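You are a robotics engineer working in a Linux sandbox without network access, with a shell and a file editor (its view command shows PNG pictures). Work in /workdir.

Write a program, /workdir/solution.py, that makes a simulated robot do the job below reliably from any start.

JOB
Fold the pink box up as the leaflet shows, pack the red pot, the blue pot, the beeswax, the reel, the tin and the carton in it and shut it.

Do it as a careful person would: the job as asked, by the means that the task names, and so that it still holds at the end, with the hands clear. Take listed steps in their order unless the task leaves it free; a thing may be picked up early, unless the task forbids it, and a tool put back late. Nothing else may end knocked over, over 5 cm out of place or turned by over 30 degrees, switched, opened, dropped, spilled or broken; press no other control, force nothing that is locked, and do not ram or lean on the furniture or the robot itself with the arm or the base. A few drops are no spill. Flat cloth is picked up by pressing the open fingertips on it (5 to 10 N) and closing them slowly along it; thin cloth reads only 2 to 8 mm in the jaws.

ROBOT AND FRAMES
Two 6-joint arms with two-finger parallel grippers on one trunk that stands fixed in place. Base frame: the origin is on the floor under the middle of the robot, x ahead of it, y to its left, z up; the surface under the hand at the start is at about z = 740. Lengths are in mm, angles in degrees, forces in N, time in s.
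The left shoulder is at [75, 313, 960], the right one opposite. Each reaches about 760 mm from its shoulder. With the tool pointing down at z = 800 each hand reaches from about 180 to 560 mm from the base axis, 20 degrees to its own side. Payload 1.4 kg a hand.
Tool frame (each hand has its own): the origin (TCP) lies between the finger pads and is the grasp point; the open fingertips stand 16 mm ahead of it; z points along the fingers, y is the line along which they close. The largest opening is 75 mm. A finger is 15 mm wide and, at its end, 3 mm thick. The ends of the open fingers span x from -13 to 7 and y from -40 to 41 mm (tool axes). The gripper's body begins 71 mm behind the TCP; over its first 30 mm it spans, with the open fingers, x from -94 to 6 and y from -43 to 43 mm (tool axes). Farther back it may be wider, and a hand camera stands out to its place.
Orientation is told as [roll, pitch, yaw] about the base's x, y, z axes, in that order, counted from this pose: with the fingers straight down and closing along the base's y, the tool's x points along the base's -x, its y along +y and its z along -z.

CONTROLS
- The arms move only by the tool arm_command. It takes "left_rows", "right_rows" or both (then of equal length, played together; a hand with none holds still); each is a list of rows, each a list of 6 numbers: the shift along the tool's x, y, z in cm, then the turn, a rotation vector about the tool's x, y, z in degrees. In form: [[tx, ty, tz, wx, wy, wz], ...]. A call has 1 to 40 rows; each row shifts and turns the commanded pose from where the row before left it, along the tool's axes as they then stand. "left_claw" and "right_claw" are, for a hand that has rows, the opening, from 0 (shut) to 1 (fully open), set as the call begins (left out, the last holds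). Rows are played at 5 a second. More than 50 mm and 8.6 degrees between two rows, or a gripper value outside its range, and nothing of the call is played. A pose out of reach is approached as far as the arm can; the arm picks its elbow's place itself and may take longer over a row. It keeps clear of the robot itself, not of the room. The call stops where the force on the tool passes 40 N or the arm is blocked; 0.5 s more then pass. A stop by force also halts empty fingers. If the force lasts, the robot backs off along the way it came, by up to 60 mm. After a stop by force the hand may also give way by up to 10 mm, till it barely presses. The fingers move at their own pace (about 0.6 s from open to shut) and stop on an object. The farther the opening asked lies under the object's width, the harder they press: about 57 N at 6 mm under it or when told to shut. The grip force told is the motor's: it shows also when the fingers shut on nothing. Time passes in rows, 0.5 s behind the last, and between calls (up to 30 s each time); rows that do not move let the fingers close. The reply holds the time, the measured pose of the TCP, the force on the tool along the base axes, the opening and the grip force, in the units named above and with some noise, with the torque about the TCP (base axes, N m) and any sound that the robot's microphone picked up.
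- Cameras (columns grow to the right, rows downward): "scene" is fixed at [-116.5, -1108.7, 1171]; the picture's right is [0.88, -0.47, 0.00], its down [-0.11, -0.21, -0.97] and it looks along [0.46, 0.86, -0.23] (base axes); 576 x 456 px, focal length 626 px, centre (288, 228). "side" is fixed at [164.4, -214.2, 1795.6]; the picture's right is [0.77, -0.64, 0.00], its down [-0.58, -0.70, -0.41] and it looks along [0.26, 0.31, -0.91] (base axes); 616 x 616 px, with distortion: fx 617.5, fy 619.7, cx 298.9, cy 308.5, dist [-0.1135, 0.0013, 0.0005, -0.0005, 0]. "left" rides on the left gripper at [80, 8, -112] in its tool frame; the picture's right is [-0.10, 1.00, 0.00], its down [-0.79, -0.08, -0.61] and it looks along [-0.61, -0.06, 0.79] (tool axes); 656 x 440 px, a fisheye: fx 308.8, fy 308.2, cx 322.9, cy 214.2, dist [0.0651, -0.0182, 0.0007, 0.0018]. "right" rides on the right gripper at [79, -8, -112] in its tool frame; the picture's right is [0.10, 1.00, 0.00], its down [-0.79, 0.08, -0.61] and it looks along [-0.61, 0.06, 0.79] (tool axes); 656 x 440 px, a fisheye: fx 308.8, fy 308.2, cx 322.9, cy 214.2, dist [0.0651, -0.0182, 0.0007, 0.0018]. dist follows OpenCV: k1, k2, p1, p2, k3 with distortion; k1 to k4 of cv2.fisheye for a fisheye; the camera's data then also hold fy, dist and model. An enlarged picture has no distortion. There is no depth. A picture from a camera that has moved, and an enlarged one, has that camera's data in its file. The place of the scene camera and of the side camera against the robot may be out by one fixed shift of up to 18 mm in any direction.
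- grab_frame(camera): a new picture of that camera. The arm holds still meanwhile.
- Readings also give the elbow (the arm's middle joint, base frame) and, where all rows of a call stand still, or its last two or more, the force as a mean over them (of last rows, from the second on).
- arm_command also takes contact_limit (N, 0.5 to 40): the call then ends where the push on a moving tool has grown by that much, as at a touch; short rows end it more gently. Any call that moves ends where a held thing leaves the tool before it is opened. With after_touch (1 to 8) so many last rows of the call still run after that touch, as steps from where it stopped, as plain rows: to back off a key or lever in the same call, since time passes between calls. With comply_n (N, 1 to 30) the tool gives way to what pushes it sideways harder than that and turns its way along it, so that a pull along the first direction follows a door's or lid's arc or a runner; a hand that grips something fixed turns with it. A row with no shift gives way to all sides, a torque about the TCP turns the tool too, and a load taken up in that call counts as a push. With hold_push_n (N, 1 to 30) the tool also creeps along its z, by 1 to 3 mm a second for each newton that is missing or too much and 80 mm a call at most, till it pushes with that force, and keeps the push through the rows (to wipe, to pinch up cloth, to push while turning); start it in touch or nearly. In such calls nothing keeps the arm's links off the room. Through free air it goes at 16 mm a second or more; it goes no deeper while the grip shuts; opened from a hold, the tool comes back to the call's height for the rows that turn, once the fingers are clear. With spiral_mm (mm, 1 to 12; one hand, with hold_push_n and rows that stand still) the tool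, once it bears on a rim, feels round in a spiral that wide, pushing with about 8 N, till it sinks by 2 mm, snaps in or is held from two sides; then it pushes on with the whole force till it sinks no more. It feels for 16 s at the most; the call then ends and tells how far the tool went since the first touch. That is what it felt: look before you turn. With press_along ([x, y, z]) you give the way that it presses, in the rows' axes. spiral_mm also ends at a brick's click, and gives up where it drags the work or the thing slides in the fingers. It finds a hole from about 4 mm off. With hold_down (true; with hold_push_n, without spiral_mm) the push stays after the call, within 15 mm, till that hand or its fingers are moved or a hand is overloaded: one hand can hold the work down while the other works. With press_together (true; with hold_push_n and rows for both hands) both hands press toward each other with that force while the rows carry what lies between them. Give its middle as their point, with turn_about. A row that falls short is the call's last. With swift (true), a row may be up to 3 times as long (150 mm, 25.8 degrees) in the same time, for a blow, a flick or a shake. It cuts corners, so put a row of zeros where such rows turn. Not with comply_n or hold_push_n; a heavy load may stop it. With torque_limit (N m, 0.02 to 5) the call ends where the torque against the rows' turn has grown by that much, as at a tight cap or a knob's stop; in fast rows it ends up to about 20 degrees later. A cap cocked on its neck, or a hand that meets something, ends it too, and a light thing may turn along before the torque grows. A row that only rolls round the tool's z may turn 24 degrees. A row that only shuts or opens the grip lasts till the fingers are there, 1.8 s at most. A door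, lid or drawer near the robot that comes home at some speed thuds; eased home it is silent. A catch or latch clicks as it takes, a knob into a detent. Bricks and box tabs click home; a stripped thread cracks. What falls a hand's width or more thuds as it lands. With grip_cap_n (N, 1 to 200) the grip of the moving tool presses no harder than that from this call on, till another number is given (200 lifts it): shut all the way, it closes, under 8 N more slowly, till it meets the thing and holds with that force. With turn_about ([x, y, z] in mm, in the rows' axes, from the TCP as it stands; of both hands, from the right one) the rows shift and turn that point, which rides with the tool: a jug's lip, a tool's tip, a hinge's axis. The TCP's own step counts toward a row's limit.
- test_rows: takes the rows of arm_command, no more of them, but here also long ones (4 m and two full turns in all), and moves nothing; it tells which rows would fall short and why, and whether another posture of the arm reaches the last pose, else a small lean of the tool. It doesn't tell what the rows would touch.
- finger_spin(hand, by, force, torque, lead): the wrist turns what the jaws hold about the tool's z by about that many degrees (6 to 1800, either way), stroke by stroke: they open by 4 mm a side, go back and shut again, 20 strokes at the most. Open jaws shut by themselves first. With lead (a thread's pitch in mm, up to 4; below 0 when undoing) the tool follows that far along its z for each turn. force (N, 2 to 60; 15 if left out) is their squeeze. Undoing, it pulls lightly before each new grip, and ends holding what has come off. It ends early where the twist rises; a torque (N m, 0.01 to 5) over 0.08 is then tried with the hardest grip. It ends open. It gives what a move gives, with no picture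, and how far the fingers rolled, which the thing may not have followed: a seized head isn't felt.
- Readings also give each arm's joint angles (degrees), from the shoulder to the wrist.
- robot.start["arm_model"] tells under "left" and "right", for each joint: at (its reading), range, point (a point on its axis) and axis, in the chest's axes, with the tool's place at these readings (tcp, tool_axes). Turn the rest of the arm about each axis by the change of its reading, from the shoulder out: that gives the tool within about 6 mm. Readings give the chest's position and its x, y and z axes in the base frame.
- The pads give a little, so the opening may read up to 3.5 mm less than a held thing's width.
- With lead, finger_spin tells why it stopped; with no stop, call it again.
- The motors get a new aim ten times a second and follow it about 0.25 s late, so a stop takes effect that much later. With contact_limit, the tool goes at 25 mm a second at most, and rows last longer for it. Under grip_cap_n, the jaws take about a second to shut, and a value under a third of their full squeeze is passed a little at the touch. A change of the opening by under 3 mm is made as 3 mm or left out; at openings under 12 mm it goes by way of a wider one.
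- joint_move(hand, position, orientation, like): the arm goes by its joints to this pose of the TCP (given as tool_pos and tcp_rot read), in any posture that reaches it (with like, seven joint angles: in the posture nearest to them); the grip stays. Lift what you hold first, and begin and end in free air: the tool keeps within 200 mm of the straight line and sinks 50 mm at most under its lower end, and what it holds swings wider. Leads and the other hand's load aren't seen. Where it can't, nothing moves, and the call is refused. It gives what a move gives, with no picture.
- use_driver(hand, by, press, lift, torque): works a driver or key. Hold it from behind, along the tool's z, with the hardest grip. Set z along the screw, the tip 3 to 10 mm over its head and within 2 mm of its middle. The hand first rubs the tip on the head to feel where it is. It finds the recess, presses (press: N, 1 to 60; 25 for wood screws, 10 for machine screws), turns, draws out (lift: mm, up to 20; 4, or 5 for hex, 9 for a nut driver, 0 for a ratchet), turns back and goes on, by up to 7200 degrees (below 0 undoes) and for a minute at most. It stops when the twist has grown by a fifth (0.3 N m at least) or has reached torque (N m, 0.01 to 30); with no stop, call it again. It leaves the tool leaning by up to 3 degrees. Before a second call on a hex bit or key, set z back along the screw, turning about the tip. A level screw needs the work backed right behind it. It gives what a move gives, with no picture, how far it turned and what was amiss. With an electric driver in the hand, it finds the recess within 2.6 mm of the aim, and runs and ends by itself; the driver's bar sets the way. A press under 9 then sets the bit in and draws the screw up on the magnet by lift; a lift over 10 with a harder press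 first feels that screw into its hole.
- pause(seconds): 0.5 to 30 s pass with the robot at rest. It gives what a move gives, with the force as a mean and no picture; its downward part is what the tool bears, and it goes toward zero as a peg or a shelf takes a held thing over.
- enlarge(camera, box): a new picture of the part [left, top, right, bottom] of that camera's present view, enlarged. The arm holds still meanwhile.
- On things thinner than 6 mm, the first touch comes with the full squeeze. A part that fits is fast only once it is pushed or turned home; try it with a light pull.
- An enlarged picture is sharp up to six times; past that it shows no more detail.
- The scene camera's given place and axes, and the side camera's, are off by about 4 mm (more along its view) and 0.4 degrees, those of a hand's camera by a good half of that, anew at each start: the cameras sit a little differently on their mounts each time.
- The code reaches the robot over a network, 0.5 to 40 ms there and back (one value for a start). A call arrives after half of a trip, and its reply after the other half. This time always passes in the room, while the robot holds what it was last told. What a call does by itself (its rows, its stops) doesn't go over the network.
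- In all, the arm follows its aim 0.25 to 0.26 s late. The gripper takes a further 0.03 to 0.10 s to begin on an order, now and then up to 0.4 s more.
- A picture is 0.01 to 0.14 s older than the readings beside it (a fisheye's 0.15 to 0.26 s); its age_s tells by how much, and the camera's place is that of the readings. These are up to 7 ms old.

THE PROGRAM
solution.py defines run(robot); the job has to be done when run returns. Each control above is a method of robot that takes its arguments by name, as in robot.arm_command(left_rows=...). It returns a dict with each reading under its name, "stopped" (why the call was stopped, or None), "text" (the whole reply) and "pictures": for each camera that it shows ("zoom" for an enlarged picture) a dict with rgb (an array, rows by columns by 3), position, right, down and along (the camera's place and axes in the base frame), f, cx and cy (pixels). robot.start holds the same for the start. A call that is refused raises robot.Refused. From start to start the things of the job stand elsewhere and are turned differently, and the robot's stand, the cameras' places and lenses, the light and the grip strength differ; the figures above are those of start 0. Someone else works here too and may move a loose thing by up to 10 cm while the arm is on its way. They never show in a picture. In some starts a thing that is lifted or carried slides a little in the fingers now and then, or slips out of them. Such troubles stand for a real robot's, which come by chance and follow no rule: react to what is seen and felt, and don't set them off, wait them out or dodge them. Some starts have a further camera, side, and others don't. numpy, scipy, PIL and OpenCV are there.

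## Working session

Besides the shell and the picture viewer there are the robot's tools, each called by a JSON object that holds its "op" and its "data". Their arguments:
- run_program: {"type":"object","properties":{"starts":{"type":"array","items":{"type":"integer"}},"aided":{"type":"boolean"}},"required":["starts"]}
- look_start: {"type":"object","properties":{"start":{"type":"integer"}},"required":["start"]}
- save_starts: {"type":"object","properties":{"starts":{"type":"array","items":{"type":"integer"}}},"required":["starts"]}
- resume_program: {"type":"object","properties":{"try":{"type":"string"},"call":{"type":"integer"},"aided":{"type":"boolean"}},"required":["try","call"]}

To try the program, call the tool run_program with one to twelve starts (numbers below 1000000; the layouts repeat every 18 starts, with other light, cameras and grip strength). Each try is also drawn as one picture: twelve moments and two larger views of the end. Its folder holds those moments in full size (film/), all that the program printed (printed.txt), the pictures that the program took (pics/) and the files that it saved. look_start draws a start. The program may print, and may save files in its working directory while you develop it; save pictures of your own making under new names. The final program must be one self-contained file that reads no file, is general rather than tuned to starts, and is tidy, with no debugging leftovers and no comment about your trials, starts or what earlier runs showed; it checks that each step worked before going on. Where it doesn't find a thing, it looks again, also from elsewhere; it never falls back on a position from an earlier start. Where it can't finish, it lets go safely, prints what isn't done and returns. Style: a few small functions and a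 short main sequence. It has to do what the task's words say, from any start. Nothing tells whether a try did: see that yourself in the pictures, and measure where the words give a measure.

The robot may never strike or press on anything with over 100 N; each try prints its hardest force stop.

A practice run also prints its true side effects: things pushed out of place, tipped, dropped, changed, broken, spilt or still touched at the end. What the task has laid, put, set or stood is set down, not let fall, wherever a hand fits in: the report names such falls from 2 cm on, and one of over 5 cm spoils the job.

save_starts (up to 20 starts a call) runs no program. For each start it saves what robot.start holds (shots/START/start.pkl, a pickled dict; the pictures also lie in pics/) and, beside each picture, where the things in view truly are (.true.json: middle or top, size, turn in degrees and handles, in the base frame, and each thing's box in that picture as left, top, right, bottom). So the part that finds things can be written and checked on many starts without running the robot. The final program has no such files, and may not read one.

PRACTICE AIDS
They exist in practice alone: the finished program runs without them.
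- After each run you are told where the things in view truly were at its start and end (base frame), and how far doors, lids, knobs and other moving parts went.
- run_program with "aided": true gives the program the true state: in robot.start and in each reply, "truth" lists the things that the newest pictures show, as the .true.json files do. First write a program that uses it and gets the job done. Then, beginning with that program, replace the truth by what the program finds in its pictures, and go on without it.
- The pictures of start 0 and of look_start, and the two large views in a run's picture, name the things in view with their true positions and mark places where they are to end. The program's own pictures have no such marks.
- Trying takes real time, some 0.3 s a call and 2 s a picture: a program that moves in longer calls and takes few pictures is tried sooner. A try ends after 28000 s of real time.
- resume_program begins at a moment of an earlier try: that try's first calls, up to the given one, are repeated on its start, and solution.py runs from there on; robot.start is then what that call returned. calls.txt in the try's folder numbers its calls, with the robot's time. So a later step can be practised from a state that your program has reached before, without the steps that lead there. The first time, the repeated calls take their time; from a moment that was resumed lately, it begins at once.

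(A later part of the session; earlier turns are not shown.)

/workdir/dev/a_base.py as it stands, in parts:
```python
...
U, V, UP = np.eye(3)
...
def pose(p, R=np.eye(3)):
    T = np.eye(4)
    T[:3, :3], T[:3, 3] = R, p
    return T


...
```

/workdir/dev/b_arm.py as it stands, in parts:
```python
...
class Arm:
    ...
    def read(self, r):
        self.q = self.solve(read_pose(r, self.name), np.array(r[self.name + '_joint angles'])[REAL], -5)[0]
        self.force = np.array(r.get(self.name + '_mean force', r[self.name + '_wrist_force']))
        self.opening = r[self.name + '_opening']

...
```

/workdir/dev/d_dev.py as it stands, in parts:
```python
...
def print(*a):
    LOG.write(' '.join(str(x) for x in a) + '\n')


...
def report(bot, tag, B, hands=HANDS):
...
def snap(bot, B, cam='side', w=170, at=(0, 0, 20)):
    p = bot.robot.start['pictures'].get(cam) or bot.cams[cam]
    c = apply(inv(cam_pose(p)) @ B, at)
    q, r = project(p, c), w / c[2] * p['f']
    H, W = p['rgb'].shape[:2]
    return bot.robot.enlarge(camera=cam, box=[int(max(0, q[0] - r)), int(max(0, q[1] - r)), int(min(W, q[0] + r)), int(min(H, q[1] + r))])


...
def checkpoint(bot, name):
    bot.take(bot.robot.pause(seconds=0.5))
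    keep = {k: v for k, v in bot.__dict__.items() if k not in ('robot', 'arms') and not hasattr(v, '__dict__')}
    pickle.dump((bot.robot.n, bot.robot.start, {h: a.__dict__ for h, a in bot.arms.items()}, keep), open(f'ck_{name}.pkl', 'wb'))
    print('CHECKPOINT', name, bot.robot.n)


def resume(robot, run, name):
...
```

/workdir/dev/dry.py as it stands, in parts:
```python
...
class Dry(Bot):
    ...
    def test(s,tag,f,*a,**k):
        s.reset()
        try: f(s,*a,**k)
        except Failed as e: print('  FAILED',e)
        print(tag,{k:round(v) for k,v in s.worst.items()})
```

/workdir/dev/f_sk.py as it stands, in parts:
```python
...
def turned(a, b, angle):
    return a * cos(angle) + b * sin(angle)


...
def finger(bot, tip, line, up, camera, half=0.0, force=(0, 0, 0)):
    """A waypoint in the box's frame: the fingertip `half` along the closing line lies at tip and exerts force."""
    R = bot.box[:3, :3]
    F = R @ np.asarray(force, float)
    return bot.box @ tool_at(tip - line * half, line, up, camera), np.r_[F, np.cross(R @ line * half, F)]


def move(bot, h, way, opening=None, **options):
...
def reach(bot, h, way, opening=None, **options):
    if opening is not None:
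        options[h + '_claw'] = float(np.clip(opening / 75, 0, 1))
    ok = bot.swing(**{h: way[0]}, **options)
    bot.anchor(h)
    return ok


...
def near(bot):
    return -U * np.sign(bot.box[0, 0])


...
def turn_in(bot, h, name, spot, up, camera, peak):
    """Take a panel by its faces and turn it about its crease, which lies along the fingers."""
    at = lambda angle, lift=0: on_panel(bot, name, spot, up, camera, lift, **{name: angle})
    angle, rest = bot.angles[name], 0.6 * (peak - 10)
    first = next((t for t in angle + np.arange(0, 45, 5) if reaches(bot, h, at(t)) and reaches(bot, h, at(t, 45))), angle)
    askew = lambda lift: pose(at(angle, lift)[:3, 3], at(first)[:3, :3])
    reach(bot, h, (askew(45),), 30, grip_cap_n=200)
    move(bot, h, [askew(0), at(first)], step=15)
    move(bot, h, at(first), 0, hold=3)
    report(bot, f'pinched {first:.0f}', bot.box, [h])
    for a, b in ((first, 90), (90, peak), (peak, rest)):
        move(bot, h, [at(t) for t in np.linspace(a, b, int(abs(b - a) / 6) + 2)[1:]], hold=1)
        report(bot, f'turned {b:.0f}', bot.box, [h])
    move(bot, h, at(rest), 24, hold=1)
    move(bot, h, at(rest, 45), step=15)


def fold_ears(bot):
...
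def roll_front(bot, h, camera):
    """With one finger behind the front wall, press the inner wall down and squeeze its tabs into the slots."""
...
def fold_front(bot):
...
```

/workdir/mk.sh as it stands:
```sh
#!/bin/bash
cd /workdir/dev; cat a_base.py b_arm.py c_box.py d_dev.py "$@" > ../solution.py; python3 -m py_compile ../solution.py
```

View /workdir/start0/pics/000_side.png

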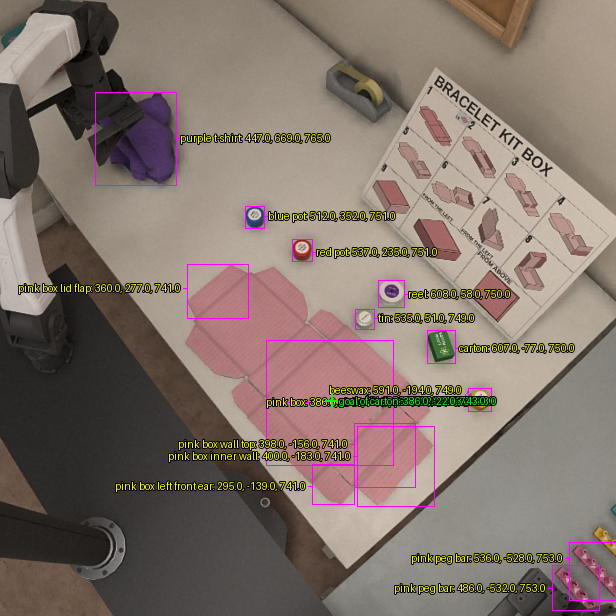

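```bash
cd /workdir && cat /tmp/t3.py; cat dev/off.py; ls runs | tail -5; ls runs/044_start7; cat runs/044_start7/log.txt | tail -40; cat mont.py; ls pics
```

```text
exec(open('/workdir/dev/dry.py').read())
for box in ((368,-54,0),(390,-30,8),(380,-10,-8)):
  b=Dry(7,box)
  hold(b,'left',62,30,u=-15)
  for c in creases(b)[0]:
    b.test('pry',pry,c)
    b.angles[c.names[0]]=18
    b.test('sweep',sweep,c,152,19)
import pickle, json, sys
exec(open('/workdir/dev/a_base.py').read()); exec(open('/workdir/dev/b_arm.py').read()); exec(open('/workdir/dev/c_box.py').read())
np.set_printoptions(suppress=True, precision=1, linewidth=170)
def start(n): return pickle.load(open(f'/workdir/shots/{n}/start.pkl','rb'))
def things(n):
    out={}
    import glob
    for f in glob.glob(f'/workdir/shots/{n}/pics/*.true.json'):
        d=json.load(open(f))
        for t in (d if isinstance(d,list) else d.get('things',d)): out.setdefault(t['name'],t)
    return out

def hand_points(w=0):
    P=[]
    for s in (1,-1):
        for x,t,z in ((5.5,1.7,16),(-5.5,1.7,16),(6,5,0),(-15,5,0),(6,6.5,-10),(-26,6.5,-10),(6,15,-34),(-48,15,-34),(6,24,-52),(-94,10,-55)):
            P.append((x,s*(w/2+t),z))
        P+=[(x,s*43,z) for x in (8,-94,-45) for z in (-71,-88)]
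    P+=[(-44+29*np.cos(a),29*np.sin(a),z) for a in np.arange(8)*np.pi/4 for z in (-110,-150,-195)]
    P+=[(88+a,b,-118+c) for a in (-20,20) for b in (-25,25) for c in (-20,20)]
    return np.array(P,float)
def body(arm,q,w=0):
    """points with radii"""
    T,p,x=arm.chain(q)
    H=apply(T,hand_points(w))
    j5=p[4]+x[4]*((apply(T,[-44,0,-170])-p[4])@x[4])*0
    S=[(p[2]+t*(p[3]-p[2]),32) for t in np.linspace(0,1,7)]+[(p[4],35),(p[3],38)]
    return np.vstack([np.c_[H,np.zeros(len(H))],[[*a,r] for a,r in S]])
def plate_gap(S):
    d=np.c_[S[:,0]-170, np.abs(S[:,1])-425, np.maximum(S[:,2]-885,0*S[:,2]-1e3)]
    out=np.linalg.norm(np.maximum(d,0),axis=1)+np.minimum(d.max(1),0)
    return (out-S[:,3]).min()
def ik(arm,T,seed=None):
    best=None
    for s in ([seed] if seed is not None else [])+[np.array([a,50,80,40,90,r],float) for a in (np.degrees(np.arctan2(T[1,3]-arm.points[0][1],T[0,3]-60)),) for r in (0,70,-70)]:
        q,e=arm.solve(T,s)
        if best is None or e<best[1]: best=(q,e)
        if e<.5: break
    q,e=best
    return q,(np.minimum(q-arm.lo,arm.hi-q).min() if e<.5 else -e)
def frame(y,z,tip):
    y,z=unit(y),unit(z)
    return pose(np.asarray(tip)-TIP*z,np.array([np.cross(y,z),y,z]).T)
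040_start7
041_start7
042_start7
043_start7
044_start7
calls.txt
ck_sides.pkl
film
film.png
log.txt
pics
printed.txt
solution.py
rolled 14 r (-100,-53,6) d(-8,-8,-3) e(-20,12,8) F(3,-0,-21) o47 | [380, -60, 741, 1] side-=18.3
rolled 28 r (-98,-54,10) d(-8,-9,-4) e(-27,11,16) F(2,-1,-19) o44 | [380, -60, 741, 1] side-=31.5
rolled 42 r (-93,-56,14) d(-7,-11,-5) e(-24,10,20) F(3,1,-19) o44 | [380, -60, 741, 1] side-=45.7
   look t=186 (380.0, -60.0, 741.0, 0.0, 0) fear+=-19 side+=88 side-=14 bear+=-14
at r (-101,-48,5) d(-15,-3,2) e(-5,23,1) F(3,-1,-4) o74 | [380, -60, 741, 1] 
  sweep (2,0,0) r (-80,-44,20) d(-1,1,1) e(3,-3,-0) F(2,0,2) o75 | [380, -60, 741, 1] side-=24.8
  sweep (3,-0,0) r (-72,-45,30) d(-4,1,-0) e(2,6,2) F(3,-1,4) o75 | [380, -60, 741, 1] side-=40.7
  sweep (4,-1,1) r (-62,-48,35) d(-9,-3,-3) e(-6,17,3) F(8,0,-0) o75 | [384, -60, 741, 2] side-=50.1
  sweep (5,-1,1) r (-42,-49,44) d(-5,-4,4) e(-3,8,1) F(9,3,-2) o75 | [385, -60, 741, 3] side-=74.2
  sweep (6,-0,-2) r (-18,-47,44) d(8,-2,5) e(-2,-16,-0) F(7,2,-2) o75 | [385, -60, 741, 3] side-=105.6
  sweep (5,0,-4) r (-4,-46,37) d(13,-1,3) e(-0,-30,1) F(4,2,-4) o75 | [385, -60, 741, 3] side-=127.7
  sweep (3,1,-5) r (-1,-45,32) d(10,0,3) e(1,-22,0) F(5,4,-7) o75 | [385, -60, 741, 3] bear-=-1.6 fear-=-1.6 side-=135.5
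f=19 r (5,-46,22) d(10,-1,1) e(-7,-22,4) F(2,-0,-20) o74 | [385, -60, 741, 3] bear-=-36.1 fear-=-36.1 side-=149.5
   look t=203 (385.0, -60.0, 741.0, 3.0, 0) fear+=-19 side+=88 bear-=-28 side-=85 bear+=-14 fear-=-28
at r (-48,-45,38) d(-4,0,-1) e(-3,5,0) F(2,1,-0) o74 | [385, -60, 741, 3] 
  sweep (1,0,-0) r (-37,-45,39) d(0,-0,-1) e(-0,1,-1) F(4,2,-1) o74 | [385, -60, 741, 3] side-=92.4
  sweep (3,-0,-1) r (-22,-45,37) d(3,-0,-1) e(-2,-7,2) F(6,2,-0) o75 | [385, -60, 741, 3] side-=114.1
  sweep (3,0,-2) r (-14,-46,33) d(3,-0,-1) e(0,-9,2) F(5,1,-1) o75 | [385, -60, 741, 3] side-=128.7
  sweep (3,0,-2) r (-10,-46,28) d(1,-1,-0) e(0,-7,-0) F(5,2,-2) o75 | [385, -60, 741, 3] side-=137.1
f=23 r (-2,-46,13) d(2,-1,-6) e(-6,-8,4) F(4,-1,-21) o75 | [385, -60, 741, 3] bear-=-77.7 fear-=-77.8 side-=160.8
   look t=217 (385.0, -60.0, 741.0, 3.0, 0) fear+=-19 side+=88 bear-=-40 side-=93 bear+=-14 fear-=-40
CHECKPOINT sides 174
hold l (-7,116,-4) d(-7,4,-7) e(5,11,-4) F(-2,1,-20) o0 | [385, -60, 741, 3] 
   look t=232 (385.0, -60.0, 741.0, 3.0, 0) fear+=-19 side+=88 bear-=-40 side-=93 bear+=-14 fear-=-40
pinched -19 r (90,-118,31) d(-0,-0,-1) e(5,-2,-0) F(-1,-0,-2) o2 | [385, -60, 741, 3] 
turned 90 r (36,-80,33) d(0,-1,-0) e(-1,-1,-0) F(0,1,-1) o2 | [385, -60, 742, 3] fear+=90.4
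turned 155 r (60,-42,32) d(0,-1,0) e(-1,-6,-0) F(-4,-1,1) o2 | [385, -60, 741, 3] fear+=155.5
turned 87 r (35,-81,33) d(-0,0,-0) e(1,-0,-2) F(0,-0,-0) o2 | [385, -60, 742, 3] fear+=87.9
   look t=252 (385.0, -60.0, 741.0, 3.0, 0) fear+=80 side+=88 bear-=-40 side-=93 bear+=-14 fear-=-40
pinched -5 r (-81,-120,32) d(-2,-0,0) e(-1,3,-2) F(2,-0,-1) o2 | [383, -60, 742, 2] fear-=-4.3
turned 90 r (-36,-80,30) d(-2,-2,0) e(-5,4,-21) F(4,2,-1) o2 | [384, -61, 742, 3] fear-=86.6
turned 155 r (-58,-40,32) d(-0,1,1) e(-1,-6,-8) F(-1,-2,1) o2 | [384, -61, 741, 3] fear-=153.8 side-=91.1
turned 87 r (-34,-82,31) d(-0,-2,1) e(-3,-2,-0) F(-3,-1,2) o2 | [384, -60, 742, 3] fear-=86.8
hold r (-5,-116,-4) d(-5,-4,-7) e(-9,4,-1) F(-1,1,-23) o0 | [384, -60, 741, 3] fear-=79.3
   look t=286 (384.0, -60.0, 741.0, 3.0, 0) top=1 fear+=80 side+=88 bear-=-40 side-=92 bear+=-14 fear-=79
pinched -14 l (87,120,30) d(-1,1,-1) e(3,4,-0) F(1,-1,-1) o2 | [384, -60, 742, 3] 
turned 90 l (35,81,33) d(-1,2,-0) e(3,6,0) F(-5,4,-0) o2 | [384, -60, 741, 3] bear+=89.5
turned 155 l (58,42,34) d(-2,1,1) e(-1,4,-2) F(1,-1,0) o2 | [384, -60, 742, 3] bear+=154.5
turned 87 l (33,82,33) d(-3,1,-0) e(2,8,-2) F(2,-2,-0) o2 | [384, -60, 742, 3] bear+=87.0
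   look t=306 (384.0, -60.0, 742.0, 3.0, 0) top=1 fear+=80 side+=88 bear-=-40 side-=92 bear+=80 fear-=79
import sys,glob
from PIL import Image
d=sorted(glob.glob(f'runs/{sys.argv[1]}*'))[int(sys.argv[5]) if len(sys.argv)>5 else 0]
pat=sys.argv[2] if len(sys.argv)>2 else 'zoom'
fs=sorted(glob.glob(f'{d}/pics/*{pat}.png'))
if len(sys.argv)>3 and sys.argv[3]!='all': fs=eval(f'fs[{sys.argv[3]}]') if ':' in sys.argv[3] else [fs[int(i)] for i in sys.argv[3].split(',')]
w=int(sys.argv[4]) if len(sys.argv)>4 else 400
ims=[Image.open(f) for f in fs]; ims=[i.resize((w,int(i.height*w/i.width))) for i in ims]
c=min(len(ims),1650//w); h=max(i.height for i in ims)
W=Image.new('RGB',(w*c,h*((len(ims)+c-1)//c)))
for k,i in enumerate(ims): W.paste(i,(w*(k%c),h*(k//c)))
W.save('pics/m1.png'); print([f.split('/')[-1][:-4] for f in fs])
m1.png
r1.png
```

```bash
cd /workdir && python3 - <<'E'
import re
s=open('dev/f_sk.py').read()
s=s.replace("first = next((t for t in angle + np.arange(0, 45, 5) if","first = next((t for t in angle + np.arange(0, 70, 5) if")
s=s.replace("reach(bot, h, (askew(45),), 30, grip_cap_n=200)","reach(bot, h, (askew(45),), 30 + (first - angle) / 4, grip_cap_n=200)")
open('dev/f_sk.py','w').write(s)
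E
cat > dev/e7.py <<'E'
def run(robot):
    bot = resume(robot, '044', 'sides')
    fold_ears(bot)
    checkpoint(bot, 'ears')
    bot.watch = ('front', 'top', 'inner')
    fold_front(bot)
E
cat > /tmp/t3.py <<'E'
exec(open('/workdir/dev/dry.py').read())
b=Dry(7,(384,-60,3),**{'side+':88,'side-':92,'bear-':-40,'fear-':-40,'bear+':-14,'fear+':-19})
b.test('ears',fold_ears)
E
./mk.sh f_sk.py e7.py; python3 /tmp/t3.py
```

```text
ears {'margin': 3, 'plate': 55, 'hands': 67, 'off': 85, 'rows': 384}
```

{"op": "resume_program", "data": {"try": "044_start7", "call": 174, "aided": true}}

```text
start 7: the program ran to its end; ended at 400 s after 111 calls; force stops 0; side effects: kit box front is still touched; kit box inner is still touched; picture: runs/045_start7/film.png
truly, at the start (base frame, mm): pink box middle [412.0, -73.0, 741.0], turned 14.0 degrees; red pot middle [551.0, 137.0, 751.0], turned 111.0 degrees; pink box inside top [412.0, -72.0, 743.0], turned 14.0 degrees; blue pot middle [646.0, 150.0, 751.0], turned 173.0 degrees; beeswax middle [608.0, -199.0, 749.0], turned 101.0 degrees; reel middle [554.0, 213.0, 750.0], turned -159.0 degrees; tin middle [645.0, -263.0, 749.0], turned -57.0 degrees; carton middle [617.0, -20.0, 750.0], turned -153.0 degrees; teal peg bar middle [436.0, -628.0, 753.0], turned -87.0 degrees; pink box left lid wing middle [275.0, 109.0, 741.0], turned to 0.0 degrees (shut 90.0, open 0.0); pink box lid middle [363.0, 127.0, 741.0], turned to 0.0 degrees (shut 90.0, open 0.0); pink peg bar middle [486.0, -632.0, 753.0], turned 88.0 degrees; pink box lid flap middle [341.0, 220.0, 741.0], turned to 0.0 degrees (shut 90.0, open 0.0); pink box right lid wing middle [451.0, 152.0, 741.0], turned to 0.0 degrees (shut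 90.0, open 0.0); pink box left back ear middle [290.0, 5.0, 741.0], turned to 0.0 degrees (shut 90.0, open 0.0); pink peg bar middle [536.0, -628.0, 753.0], turned -89.0 degrees
truly, at the end (base frame, mm): pink box middle [303.0, -253.0, 875.0], turned -2.0 degrees; red pot middle [551.0, 137.0, 751.0], turned 111.0 degrees; pink box inside top [303.0, -252.0, 877.0], turned -2.0 degrees; blue pot middle [646.0, 150.0, 751.0], turned 173.0 degrees; beeswax middle [608.0, -199.0, 749.0], turned 101.0 degrees; reel middle [554.0, 213.0, 750.0], turned -159.0 degrees; tin middle [645.0, -263.0, 749.0], turned -57.0 degrees; carton middle [617.0, -20.0, 750.0], turned -153.0 degrees; pink box front wall middle [300.0, -335.0, 900.0], turned to 89.9 degrees (shut 90.0, open 0.0); pink box inner wall middle [301.0, -329.0, 902.0], turned to 107.3 degrees (shut 90.0, open 0.0); pink box wall top middle [300.0, -332.0, 925.0], turned to 73.0 degrees (shut 90.0, open 0.0); pink box right back ear middle [371.0, -152.0, 899.0], turned to 24.4 degrees (shut 90.0, open 0.0); pink box left front ear middle [253.0, -330.0, 900.0], turned to 89.6 degrees (shut 90.0, open 0.0); pink box right front ear middle [348.0, -333.0, 900.0], turned to 89.6 degrees (shut 90.0, open 0.0); pink box back wall middle [306.0, -148.0, 874.0], turned to -2.6 degrees (shut 90.0, open 0.0); pink box left side middle [226.0, -251.0, 899.0], turned to 89.2 degrees (shut 90.0, open 0.0)
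truly, parts that move: pink box left lid wing turns from 90 (shut) to 0 (open) degrees: 0 at the start, 0 to 0.1 on the way, 0.1 at the end; pink box lid turns from 90 (shut) to 0 (open) degrees: 0 at the start, -0.3 to 0.3 on the way, 0.1 at the end; pink box lid flap turns from 90 (shut) to 0 (open) degrees: 0 at the start, 0 to 0.1 on the way, 0.1 at the end; pink box right lid wing turns from 90 (shut) to 0 (open) degrees: 0 at the start, 0 to 0.3 on the way, 0.3 at the end; pink box left back ear turns from 90 (shut) to 0 (open) degrees: 0 at the start, -77.7 to 155.5 on the way, 80 at the end; pink box front wall turns from 90 (shut) to 0 (open) degrees: 0 at the start, -0.3 to 90.7 on the way, 89.9 at the end; pink box wall top turns from 90 (shut) to 0 (open) degrees: 0.2 at the start, -0.8 to 90.9 on the way, 73 at the end; pink box inner wall turns from 90 (shut) to 0 (open) degrees: 0 at the start, 0 to 113 on the way, 107.3 at the end
```

```bash
cd /workdir && cat runs/045*/log.txt | tail -42
```

```text
turned 155 r (-58,-40,31) d(-0,1,-0) e(0,-5,-6) F(-1,-3,1) o2 | [385, -61, 741, 3] fear-=154.0
turned 87 r (-34,-82,30) d(-0,-1,0) e(-5,-4,2) F(-2,-1,-0) o2 | [385, -61, 742, 3] fear-=87.0
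hold r (-6,-116,-4) d(-6,-4,-7) e(-8,6,-4) F(-2,1,-22) o0 | [384, -60, 741, 3] fear-=79.3
   look t=287 (384.0, -60.0, 741.0, 3.0, 0) top=1 fear+=80 side+=88 bear-=-40 side-=92 bear+=-14 fear-=79
pinched -14 l (86,120,30) d(-1,1,-1) e(1,3,2) F(0,-1,-2) o2 | [384, -60, 741, 3] 
turned 90 l (34,81,33) d(-2,2,-1) e(5,4,-1) F(-4,3,-2) o2 | [384, -60, 741, 3] bear+=89.4
turned 155 l (58,42,33) d(-2,0,1) e(-1,2,0) F(-4,2,0) o2 | [384, -60, 742, 3] bear+=154.4
turned 87 l (33,82,33) d(-3,1,-1) e(3,7,-1) F(3,-3,0) o2 | [384, -60, 742, 3] bear+=86.9
   look t=306 (384.0, -60.0, 741.0, 3.0, 0) top=1 fear+=80 side+=88 bear-=-40 side-=92 bear+=79 fear-=79
pinched 20 l (-64,123,30) d(-2,5,-2) e(16,3,-2) F(2,-2,-0) o2 | [380, -59, 742, 4] bear-=22.3
turned 90 l (-33,78,27) d(1,-1,-4) e(1,-8,6) F(4,-2,-0) o2 | [380, -59, 742, 4] bear-=90.8
turned 155 l (-61,31,29) d(-2,-11,-2) e(-16,1,10) F(-1,5,1) o2 | [380, -59, 742, 4] bear-=155.5
turned 87 l (-31,80,28) d(3,-1,-3) e(-0,-12,1) F(-3,2,-0) o2 | [380, -59, 742, 4] bear-=88.9
   look t=332 (380.0, -59.0, 742.0, 4.0, 0) top=1 fear+=80 side+=88 bear-=-40 side-=92 bear+=79 fear-=79
CHECKPOINT ears 237
hold l (-5,22,-2) d(-5,2,-5) e(4,8,1) F(1,-1,-19) o0 | [380, -59, 741, 4] bear-=80.4 front=0.0
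pry r (-8,-157,-3) d(-8,-6,-4) e(-13,14,2) F(1,1,-17) o56 | [380, -59, 741, 4] bear-=80.4 front=-0.1 inner=0.6 top=1.3
rolled 9 r (-8,-158,4) d(-8,-9,-4) e(-18,17,0) F(0,1,-15) o50 | [380, -59, 741, 4] bear-=80.4 front=-0.2 inner=8.1 top=7.8
rolled 19 r (-8,-155,8) d(-8,-10,-3) e(-17,19,-3) F(2,1,-16) o48 | [380, -59, 741, 4] bear-=80.4 front=-0.2 inner=16.6 top=9.7
rolled 28 r (-9,-154,11) d(-9,-11,-3) e(-27,20,-3) F(-1,2,-14) o43 | [380, -59, 741, 4] bear-=80.4 front=-0.2 inner=29.7 top=6.1
   look t=360 (380.0, -59.0, 741.0, 4.0, 0) inner=8 fear+=80 side+=88 bear-=80 side-=92 bear+=79 fear-=79
edge r (1,-157,27) d(1,-10,-3) e(-20,-10,-3) F(0,4,-4) o75 | [380, -59, 741, 4] front=0.1 inner=8.2 top=-0.4
front r (-3,-143,53) d(-3,-2,-1) e(-5,2,-1) F(-2,2,2) o75 | [380, -59, 741, 4] front=10.6 inner=16.8 top=5.8
front r (-1,-126,61) d(-1,-9,-2) e(-12,-3,-6) F(-1,5,2) o75 | [380, -59, 741, 4] front=19.7 inner=20.2 side-=88.8 top=8.5
front r (2,-97,63) d(2,-10,-0) e(-16,-7,-9) F(-4,6,0) o75 | [380, -59, 741, 4] fear+=81.9 fear-=82.1 front=44.1 inner=11.6 top=2.9
front r (2,-67,73) d(2,-2,6) e(-3,-3,-8) F(-1,4,-1) o75 | [380, -59, 741, 4] fear+=87.7 fear-=87.9 front=78.9 inner=11.3 top=1.4
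front rest r (-3,-180,86) d(-3,0,-1) e(1,4,0) F(3,-1,-1) o75 | [380, -59, 741, 4] front=36.4 inner=11.3 side+=83.6 side-=84.4 top=1.4
   look t=374 (380.0, -59.0, 741.0, 4.0, 0) front=36 top=1 inner=11 fear+=80 side+=84 bear-=80 side-=84 bear+=79 fear-=79
CHECKPOINT raised 265
touch r (-2,-171,39) d(-2,-3,-1) e(-3,1,-5) F(-2,1,1) o55 | [380, -59, 741, 4] front=40.8 inner=11.6 top=1.7
up r (-1,-130,64) d(-1,-3,-2) e(-7,-1,-2) F(-3,3,1) o55 | [380, -59, 741, 4] front=69.5 inner=13.0 top=3.2
up r (-2,-95,67) d(-2,-1,-1) e(-3,1,-4) F(-3,2,-0) o55 | [380, -59, 741, 4] fear+=89.7 fear-=89.6 front=89.9 inner=15.5 top=5.0
up r (-3,-88,64) d(-3,-3,0) e(-3,-0,-2) F(0,2,-4) o55 | [380, -59, 741, 4] fear+=90.9 fear-=90.8 front=90.6 inner=20.4 top=8.8
up r (-3,-79,54) d(-3,-2,1) e(4,6,-3) F(-0,2,-6) o55 | [380, -59, 741, 4] fear+=91.8 fear-=91.6 front=90.7 inner=29.3 top=17.8
roll 90 w=55 r (-4,-72,32) d(-4,-4,-9) e(-6,1,-4) F(-1,-0,-5) o55 | [380, -59, 741, 4] fear+=91.6 fear-=90.6 front=86.4 inner=32.6 top=54.0
roll 105 w=49 r (-3,-78,21) d(-3,-10,-15) e(-25,-3,-2) F(-2,-2,-3) o50 | [380, -59, 741, 4] fear+=89.0 fear-=89.0 front=85.4 inner=55.7 top=65.5
roll 120 w=42 r (-5,-84,7) d(-5,-16,-23) e(-44,-2,4) F(-1,-1,-5) o43 | [380, -59, 741, 4] fear+=89.5 fear-=89.5 front=88.1 inner=69.0 top=85.4
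roll 135 w=35 r (-6,-83,2) d(-6,-13,-24) e(-39,-1,7) F(1,-4,-7) o35 | [380, -59, 741, 4] fear+=89.5 fear-=89.5 front=88.7 inner=70.3 top=90.9
roll 150 w=27 r (-7,-76,-3) d(-7,-5,-24) e(-9,11,3) F(0,-1,-13) o28 | [380, -60, 741, 4] fear+=89.5 fear-=89.5 front=88.7 inner=71.8 top=89.9
squeeze 20 r (-7,-72,-2) d(-7,1,-14) e(19,20,2) F(2,3,-12) o24 | [380, -60, 741, 4] fear+=89.6 fear-=89.6 front=89.2 inner=73.4 top=88.4
squeeze 9 r (-6,-80,-1) d(-6,-2,-13) e(6,9,7) F(-2,-0,-11) o9 | [380, -60, 741, 4] fear+=89.6 fear-=89.6 front=89.9 inner=108.1 top=72.2
   look t=400 (303.0, -253.0, 875.0, -2.0, 0) front=90 top=73 inner=107 fear+=90 side+=84 back=-3 bear-=80 side-=84 bear+=24 fear-=90
```

```bash
cd /workdir && tail -22 runs/045*/calls.txt | cut -c1-220; cat runs/045*/printed.txt | head; python3 mont.py 045 zoom all 800
```

```text
264 374.4 s grab_frame
265 375.4 s pause
266 376.3 s arm_command
267 377.7 s arm_command
268 379.6 s arm_command
269 381.2 s arm_command
270 382.1 s arm_command
271 383.0 s arm_command
272 384.4 s arm_command
273 385.7 s arm_command
274 387.3 s arm_command
275 388.8 s arm_command
276 390.3 s arm_command
277 392.7 s arm_command
278 394.2 s arm_command
279 396.6 s arm_command
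280 400.1 s arm_command
281 400.1 s grab_frame
282 400.2 s grab_frame
283 400.2 s grab_frame
284 400.2 s grab_frame
285 400.3 s enlarge
['323_zoom']
```

View /workdir/runs/045_start7/film.png

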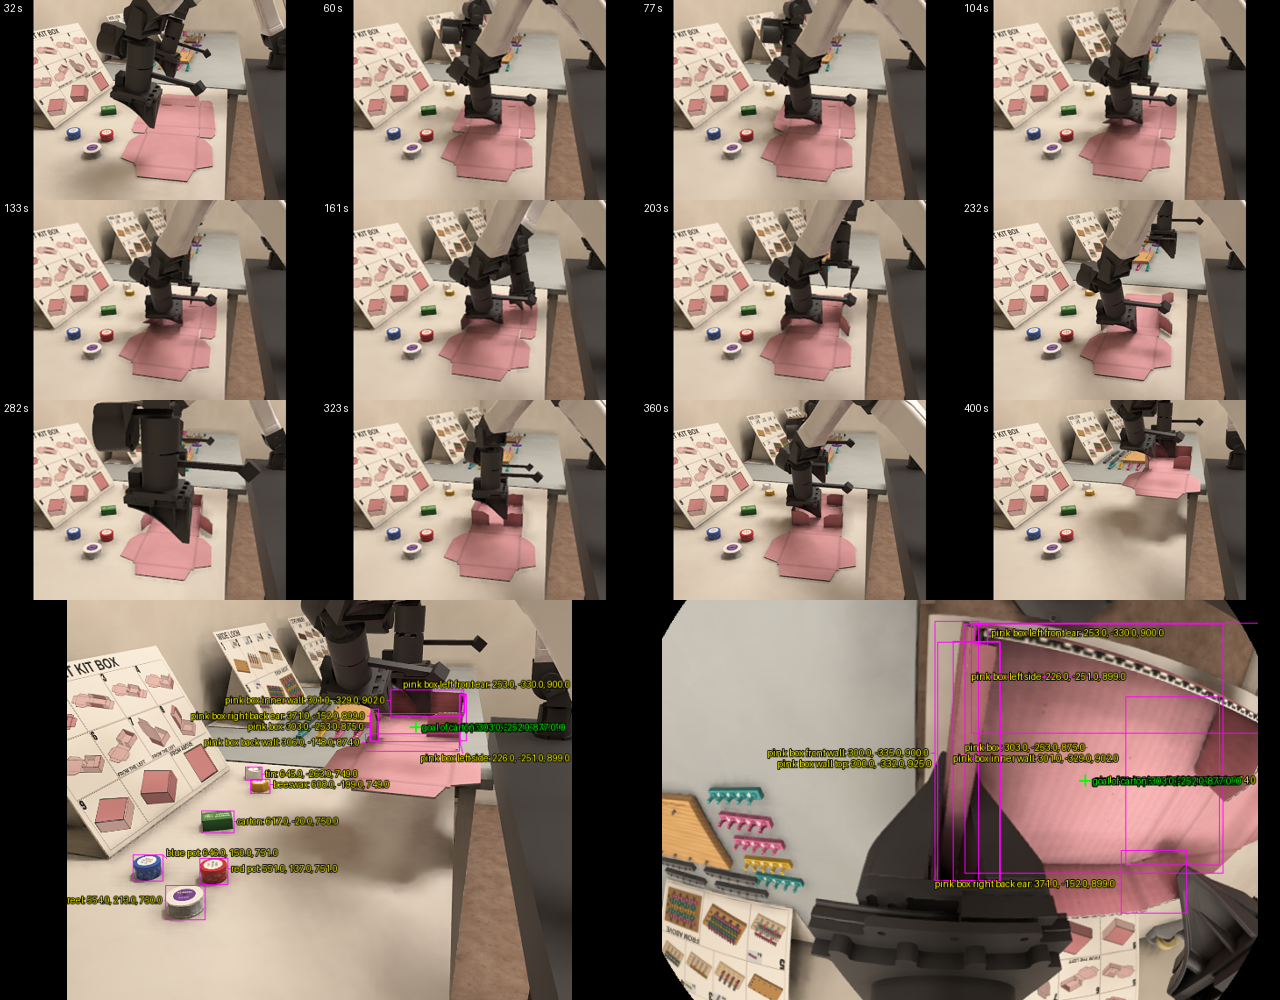

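```bash
cd /workdir && cat > dev/e7.py <<'E'
def run(robot):
    bot = resume(robot, '045', 'raised')
    h = 'right'
    roll_front(bot, h, near(bot))
    print(bot.reply['text'])
    checkpoint(bot, 'squeezed')
    arm = bot.arms[h]
    T = arm.now
    for w in (13, 0, 13, 0, 16, 25, 40):
        move(bot, h, (pose([0, 0, 3]) @ T, np.array([0, 0, -3.0])), w, hold=4, grip_cap_n=200 if w else 8)
        report(bot, f'open {w}', bot.box, [h])
    snap(bot, bot.box, 'side', 110)
E
./mk.sh f_sk.py e7.py
```

```text
(no output)
```

{"op": "resume_program", "data": {"try": "045_start7", "call": 265, "aided": true}}

```text
start 7: the program ran to its end; ended at 409 s after 22 calls; force stops 0; side effects: kit box is still touched; kit box inner is still touched; picture: runs/046_start7/film.png
truly, at the start (base frame, mm): pink box middle [412.0, -73.0, 741.0], turned 14.0 degrees; red pot middle [551.0, 137.0, 751.0], turned 111.0 degrees; pink box inside top [412.0, -72.0, 743.0], turned 14.0 degrees; blue pot middle [646.0, 150.0, 751.0], turned 173.0 degrees; beeswax middle [608.0, -199.0, 749.0], turned 101.0 degrees; reel middle [554.0, 213.0, 750.0], turned -159.0 degrees; tin middle [645.0, -263.0, 749.0], turned -57.0 degrees; carton middle [617.0, -20.0, 750.0], turned -153.0 degrees; teal peg bar middle [436.0, -628.0, 753.0], turned -87.0 degrees; pink box left lid wing middle [275.0, 109.0, 741.0], turned to 0.0 degrees (shut 90.0, open 0.0); pink box lid middle [363.0, 127.0, 741.0], turned to 0.0 degrees (shut 90.0, open 0.0); pink peg bar middle [486.0, -632.0, 753.0], turned 88.0 degrees; pink box lid flap middle [341.0, 220.0, 741.0], turned to 0.0 degrees (shut 90.0, open 0.0); pink box right lid wing middle [451.0, 152.0, 741.0],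 turned to 0.0 degrees (shut 90.0, open 0.0); pink box left back ear middle [290.0, 5.0, 741.0], turned to 0.0 degrees (shut 90.0, open 0.0); pink peg bar middle [536.0, -628.0, 753.0], turned -89.0 degrees
truly, at the end (base frame, mm): pink box middle [380.0, -60.0, 741.0], turned 4.0 degrees; red pot middle [551.0, 137.0, 751.0], turned 111.0 degrees; pink box inside top [379.0, -58.0, 743.0], turned 4.0 degrees; blue pot middle [646.0, 150.0, 751.0], turned 173.0 degrees; beeswax middle [608.0, -199.0, 749.0], turned 101.0 degrees; reel middle [554.0, 213.0, 750.0], turned -159.0 degrees; tin middle [645.0, -263.0, 749.0], turned -57.0 degrees; carton middle [617.0, -20.0, 750.0], turned -153.0 degrees; pink box front wall middle [386.0, -142.0, 766.0], turned to 89.0 degrees (shut 90.0, open 0.0); pink box inner wall middle [385.0, -131.0, 768.0], turned to 97.5 degrees (shut 90.0, open 0.0); pink box wall top middle [385.0, -139.0, 791.0], turned to 73.7 degrees (shut 90.0, open 0.0); pink box left front ear middle [338.0, -142.0, 766.0], turned to 89.6 degrees (shut 90.0, open 0.0); pink box right front ear middle [433.0, -135.0, 766.0], turned to 89.6 degrees (shut 90.0, open 0.0); pink box left back ear middle [324.0, 19.0, 765.0], turned to 80.4 degrees (shut 90.0, open 0.0); pink box right back ear middle [423.0, 27.0, 765.0], turned to 79.2 degrees (shut 90.0, open 0.0); pink box back wall middle [372.0, 46.0, 742.0], turned to 0.2 degrees (shut 90.0, open 0.0)
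truly, parts that move: pink box left lid wing turns from 90 (shut) to 0 (open) degrees: 0 at the start, 0 to 0.1 on the way, 0.1 at the end; pink box lid turns from 90 (shut) to 0 (open) degrees: 0 at the start, -0.3 to 0.3 on the way, 0.1 at the end; pink box lid flap turns from 90 (shut) to 0 (open) degrees: 0 at the start, 0 to 0.1 on the way, 0.1 at the end; pink box right lid wing turns from 90 (shut) to 0 (open) degrees: 0 at the start, 0 to 0.3 on the way, 0.3 at the end; pink box left back ear turns from 90 (shut) to 0 (open) degrees: 0 at the start, -39.8 to 155.5 on the way, 80.4 at the end; pink box left side turns from 90 (shut) to 0 (open) degrees: 92.7 at the start, 83 to 92.7 on the way, 90 at the end; pink box left front ear turns from 90 (shut) to 0 (open) degrees: -39.8 at the start, -39.8 to 154 on the way, 89.6 at the end; pink box back wall turns from 90 (shut) to 0 (open) degrees: 0.2 at the start, -0.8 to 0.4 on the way, 0.2 at the end
```

```bash
cd /workdir && cat runs/046*/log.txt | tail -42 | cut -c1-250
```

```text
touch r (-2,-171,40) d(-2,-3,-0) e(-3,1,-5) F(-3,2,2) o55 | [380, -59, 741, 4] front=40.8 inner=11.6 top=1.7
up r (-1,-130,63) d(-1,-3,-3) e(-6,-0,-2) F(-3,1,2) o55 | [380, -59, 741, 4] front=69.5 inner=13.0 top=3.2
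up r (-2,-95,67) d(-2,-2,-1) e(-3,0,-4) F(-1,2,0) o55 | [380, -59, 741, 4] fear+=89.6 fear-=89.6 front=89.9 inner=15.0 top=4.7
up r (-2,-87,64) d(-2,-3,1) e(-3,1,-4) F(-0,2,-2) o55 | [380, -59, 741, 4] fear+=90.9 fear-=90.8 front=90.6 inner=20.4 top=8.8
up r (-3,-79,54) d(-3,-2,1) e(6,4,-5) F(0,1,-6) o55 | [380, -59, 741, 4] fear+=91.8 fear-=91.6 front=90.7 inner=29.3 top=17.6
roll 90 w=55 r (-3,-72,33) d(-3,-4,-8) e(-7,3,-5) F(-1,-0,-5) o55 | [380, -59, 741, 4] fear+=91.6 fear-=90.7 front=86.7 inner=32.5 top=52.2
roll 105 w=49 r (-3,-78,21) d(-3,-11,-15) e(-28,-2,-2) F(-0,-2,-4) o51 | [380, -59, 741, 4] fear+=89.1 fear-=89.1 front=85.1 inner=49.2 top=71.0
roll 120 w=42 r (-4,-84,7) d(-4,-16,-24) e(-46,-3,4) F(-1,-1,-6) o43 | [380, -59, 741, 4] fear+=89.5 fear-=89.5 front=88.6 inner=57.8 side-=90.0 top=96.6
roll 135 w=35 r (-6,-82,2) d(-6,-12,-24) e(-34,-0,7) F(0,-3,-8) o35 | [380, -59, 741, 4] fear+=89.5 fear-=89.5 front=88.7 inner=62.3 side-=90.0 top=96.7
roll 150 w=27 r (-7,-75,-3) d(-7,-4,-24) e(-6,10,1) F(-1,-1,-14) o27 | [380, -60, 741, 4] fear+=89.5 fear-=89.5 front=88.7 inner=63.2 side-=90.0 top=96.0
squeeze 20 r (-7,-71,-2) d(-7,2,-14) e(26,21,3) F(2,4,-11) o25 | [380, -60, 741, 4] fear+=89.5 fear-=89.5 front=88.7 inner=63.8 side-=90.0 top=95.6
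squeeze 9 r (-7,-75,-1) d(-7,3,-13) e(25,13,6) F(-3,1,-12) o18 | [380, -60, 741, 4] fear+=89.6 fear-=89.6 front=89.1 inner=91.7 top=76.8
time_s: 395.2
left_tool_pos: [367.8, -43.4, 760.7]
left_tcp_rot: [-22.9, -0.3, 2.9]
left_wrist_force: [0.3, 0.4, 19.2]
left_mean force: [0.62, 0.41, 18.53]
left_ft_torque: [0.0, -0.05, 0.0]
left_opening: 0.0
left_grip_force: 45.8
left_joint angles: [38.5, 49.1, 0.0, 90.4, 24.6, 73.2, 43.7]
left_elbow: [232.0, 163.0, 1132.8]
right_tool_pos: [376.8, -130.1, 757.9]
right_tcp_rot: [5.3, 1.0, 1.6]
right_wrist_force: [3.0, -0.5, 10.8]
right_mean force: [2.66, -1.1, 11.77]
right_ft_torque: [0.89, 0.05, 0.12]
right_opening: 17.8
right_grip_force: 50.1
right_joint angles: [23.2, 42.5, 0.0, 100.2, 36.3, 84.7, 21.6]
right_elbow: [242.3, -222.1, 1155.0]
right joints allow a turn about the tool's z of: [90.0, -70.0]
chest position: [-0.2, 0.0, 960.1]
chest axes: [[1.0, 0.0, 0.0004], [0.0, 1.0, 0.0], [-0.0004, 0.0, 1.0]]
CHECKPOINT squeezed 279
open 13 r (-7,-76,-0) d(-0,-0,-2) e(6,-0,1) F(-1,1,-5) o16 | [380, -60, 741, 4] fear+=89.6 fear-=89.6 front=89.0 inner=96.4 top=74.4
open 0 r (-7,-76,-0) d(-0,-1,-2) e(6,1,1) F(0,1,-5) o16 | [380, -60, 741, 4] fear+=89.6 fear-=89.6 front=89.0 inner=96.6 top=74.2
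open 13 r (-7,-76,-0) d(-0,-0,-2) e(6,-0,1) F(-2,1,-6) o16 | [380, -60, 741, 4] fear+=89.6 fear-=89.6 front=89.1 inner=97.8 top=73.6
open 0 r (-7,-76,-0) d(-0,-1,-2) e(5,-0,1) F(-0,1,-6) o16 | [380, -60, 741, 4] fear+=89.6 fear-=89.6 front=89.1 inner=98.1 top=73.4
open 16 r (-7,-76,-0) d(-0,-1,-2) e(4,-0,-0) F(-1,0,-6) o16 | [380, -60, 741, 4] fear+=89.6 fear-=89.6 front=89.1 inner=98.1 top=73.4
open 25 r (-7,-80,-0) d(-0,-4,-2) e(-1,2,-1) F(-1,1,-5) o25 | [380, -60, 741, 4] fear+=89.6 fear-=89.6 front=89.1 inner=98.1 top=73.4
open 40 r (-7,-86,0) d(-1,-11,-2) e(-17,2,-3) F(-2,2,-6) o40 | [380, -60, 741, 4] fear+=89.6 fear-=89.6 front=89.0 inner=97.5 top=73.7
```

```bash
cd /workdir && cat > dev/e7.py <<'E'
def run(robot):
    bot = resume(robot, '046', 'squeezed')
    h = 'right'
    arm = bot.arms[h]
    bot.robot.enlarge(camera='right', box=[200, 120, 460, 380])
    def at(w, z, f=0, roll=0):
        return finger(bot, np.array([0, -83 + w / 2, z]), turned(V, UP, roll), turned(UP, -V, roll), near(bot), 0, [0, 0, -f])
    def do(tag, way, w, **k):
        move(bot, h, way, w, hold=4, **k)
        report(bot, tag + f' g{bot.reply["right_grip_force"]:.0f}', bot.box, [h])
    do('open', at(22, 3), 22)
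    do('up', at(22, 7), 22)
    do('squeeze', at(9, 7), 0)
    do('squeeze', at(9, 7), 0)
    bot.robot.enlarge(camera='right', box=[200, 120, 460, 380])
    do('down', at(9, 7, 10), 0)
    do('ease', at(9, 7), 0, grip_cap_n=8)
    do('open', at(13, 7), 13, grip_cap_n=200)
    do('open', at(20, 7), 20)
    do('open', at(40, 7), 40)
    bot.robot.enlarge(camera='right', box=[200, 120, 460, 380])
E
./mk.sh f_sk.py e7.py
```

```text
(no output)
```

{"op": "resume_program", "data": {"try": "046_start7", "call": 279, "aided": true}}

```text
start 7: the program ran to its end; ended at 415 s after 12 calls; force stops 0; side effects: kit box is still touched; picture: runs/047_start7/film.png
truly, at the start (base frame, mm): pink box middle [412.0, -73.0, 741.0], turned 14.0 degrees; red pot middle [551.0, 137.0, 751.0], turned 111.0 degrees; pink box inside top [412.0, -72.0, 743.0], turned 14.0 degrees; blue pot middle [646.0, 150.0, 751.0], turned 173.0 degrees; beeswax middle [608.0, -199.0, 749.0], turned 101.0 degrees; reel middle [554.0, 213.0, 750.0], turned -159.0 degrees; tin middle [645.0, -263.0, 749.0], turned -57.0 degrees; carton middle [617.0, -20.0, 750.0], turned -153.0 degrees; teal peg bar middle [436.0, -628.0, 753.0], turned -87.0 degrees; pink box left lid wing middle [275.0, 109.0, 741.0], turned to 0.0 degrees (shut 90.0, open 0.0); pink box lid middle [363.0, 127.0, 741.0], turned to 0.0 degrees (shut 90.0, open 0.0); pink peg bar middle [486.0, -632.0, 753.0], turned 88.0 degrees; pink box lid flap middle [341.0, 220.0, 741.0], turned to 0.0 degrees (shut 90.0, open 0.0); pink box right lid wing middle [451.0, 152.0, 741.0], turned to 0.0 degrees (shut 90.0, open 0.0); pink box left back ear middle [290.0, 5.0, 741.0], turned to 0.0 degrees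 (shut 90.0, open 0.0); pink peg bar middle [536.0, -628.0, 753.0], turned -89.0 degrees
truly, at the end (base frame, mm): pink box middle [380.0, -60.0, 741.0], turned 4.0 degrees; red pot middle [551.0, 137.0, 751.0], turned 111.0 degrees; pink box inside top [379.0, -58.0, 743.0], turned 4.0 degrees; blue pot middle [646.0, 150.0, 751.0], turned 173.0 degrees; beeswax middle [608.0, -199.0, 749.0], turned 101.0 degrees; reel middle [554.0, 213.0, 750.0], turned -159.0 degrees; tin middle [645.0, -263.0, 749.0], turned -57.0 degrees; carton middle [617.0, -20.0, 750.0], turned -153.0 degrees; pink box inner wall middle [385.0, -134.0, 768.0], turned to 107.4 degrees (shut 90.0, open 0.0); pink box front wall middle [386.0, -141.0, 766.0], turned to 89.7 degrees (shut 90.0, open 0.0); pink box wall top middle [385.0, -138.0, 791.0], turned to 69.8 degrees (shut 90.0, open 0.0); pink box left front ear middle [338.0, -141.0, 766.0], turned to 89.6 degrees (shut 90.0, open 0.0); pink box right front ear middle [433.0, -134.0, 766.0], turned to 89.6 degrees (shut 90.0, open 0.0); pink box left back ear middle [324.0, 19.0, 765.0], turned to 80.3 degrees (shut 90.0, open 0.0); pink box right back ear middle [423.0, 27.0, 765.0], turned to 79.2 degrees (shut 90.0, open 0.0); pink box back wall middle [372.0, 46.0, 742.0], turned to 0.2 degrees (shut 90.0, open 0.0)
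truly, parts that move: pink box left lid wing turns from 90 (shut) to 0 (open) degrees: 0 at the start, 0 to 0 on the way, 0 at the end; pink box lid turns from 90 (shut) to 0 (open) degrees: 0 at the start, 0 to 0 on the way, 0 at the end; pink box lid flap turns from 90 (shut) to 0 (open) degrees: 0 at the start, 0 to 0 on the way, 0 at the end; pink box right lid wing turns from 90 (shut) to 0 (open) degrees: 0 at the start, 0 to 0 on the way, 0 at the end; pink box left back ear turns from 90 (shut) to 0 (open) degrees: 0 at the start, 0 to 80.4 on the way, 80.3 at the end; pink box inner wall turns from 90 (shut) to 0 (open) degrees: 11.3 at the start, 11.3 to 111.1 on the way, 107.4 at the end; pink box right back ear turns from 90 (shut) to 0 (open) degrees: 79.3 at the start, 79.2 to 79.3 on the way, 79.2 at the end; pink box back wall turns from 90 (shut) to 0 (open) degrees: 0.1 at the start, 0.1 to 0.2 on the way, 0.2 at the end
```

```bash
cd /workdir && cat runs/047*/log.txt | tail -42 | cut -c1-250; python3 mont.py 047 zoom all 540
```

```text
open g2 r (-6,-73,1) d(-6,-1,-2) e(-2,11,-1) F(4,1,-1) o22 | [380, -60, 741, 4] fear+=89.5 fear-=89.5 front=88.5 inner=86.3 top=78.8
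up g2 r (-7,-74,3) d(-6,-2,-4) e(-1,12,-2) F(0,0,4) o22 | [380, -60, 741, 4] fear+=89.5 fear-=89.5 front=88.5 inner=86.1 top=78.8
squeeze g35 r (-6,-81,3) d(-6,-2,-4) e(-6,6,4) F(-4,-2,-0) o9 | [380, -60, 741, 4] fear+=89.6 fear-=89.6 front=90.0 inner=111.1 top=69.0
squeeze g36 r (-6,-81,3) d(-6,-2,-4) e(-6,6,4) F(-3,-2,0) o9 | [380, -60, 741, 4] fear+=89.6 fear-=89.6 front=90.0 inner=111.1 top=69.0
down g35 r (-6,-82,1) d(-6,-3,-6) e(-7,6,4) F(-3,-2,-7) o9 | [380, -60, 741, 4] fear+=89.6 fear-=89.6 front=90.0 inner=111.1 top=69.0
ease g36 r (-6,-81,3) d(-6,-3,-4) e(-4,6,4) F(-0,-1,0) o9 | [380, -60, 741, 4] fear+=89.6 fear-=89.6 front=90.0 inner=111.1 top=68.9
open g0 r (-4,-78,6) d(-4,-2,-1) e(-4,6,-0) F(1,1,1) o13 | [380, -60, 741, 4] fear+=89.6 fear-=89.6 front=89.7 inner=107.5 top=69.8
open g0 r (-2,-76,7) d(-2,-3,0) e(-2,3,-5) F(2,1,-0) o20 | [380, -60, 741, 4] fear+=89.6 fear-=89.6 front=89.7 inner=107.4 top=69.8
open g0 r (-1,-65,7) d(-1,-1,0) e(-3,2,-2) F(3,2,-1) o40 | [380, -60, 741, 4] fear+=89.6 fear-=89.6 front=89.7 inner=107.4 top=69.8
['324_zoom', '329_zoom', '335_zoom']
```

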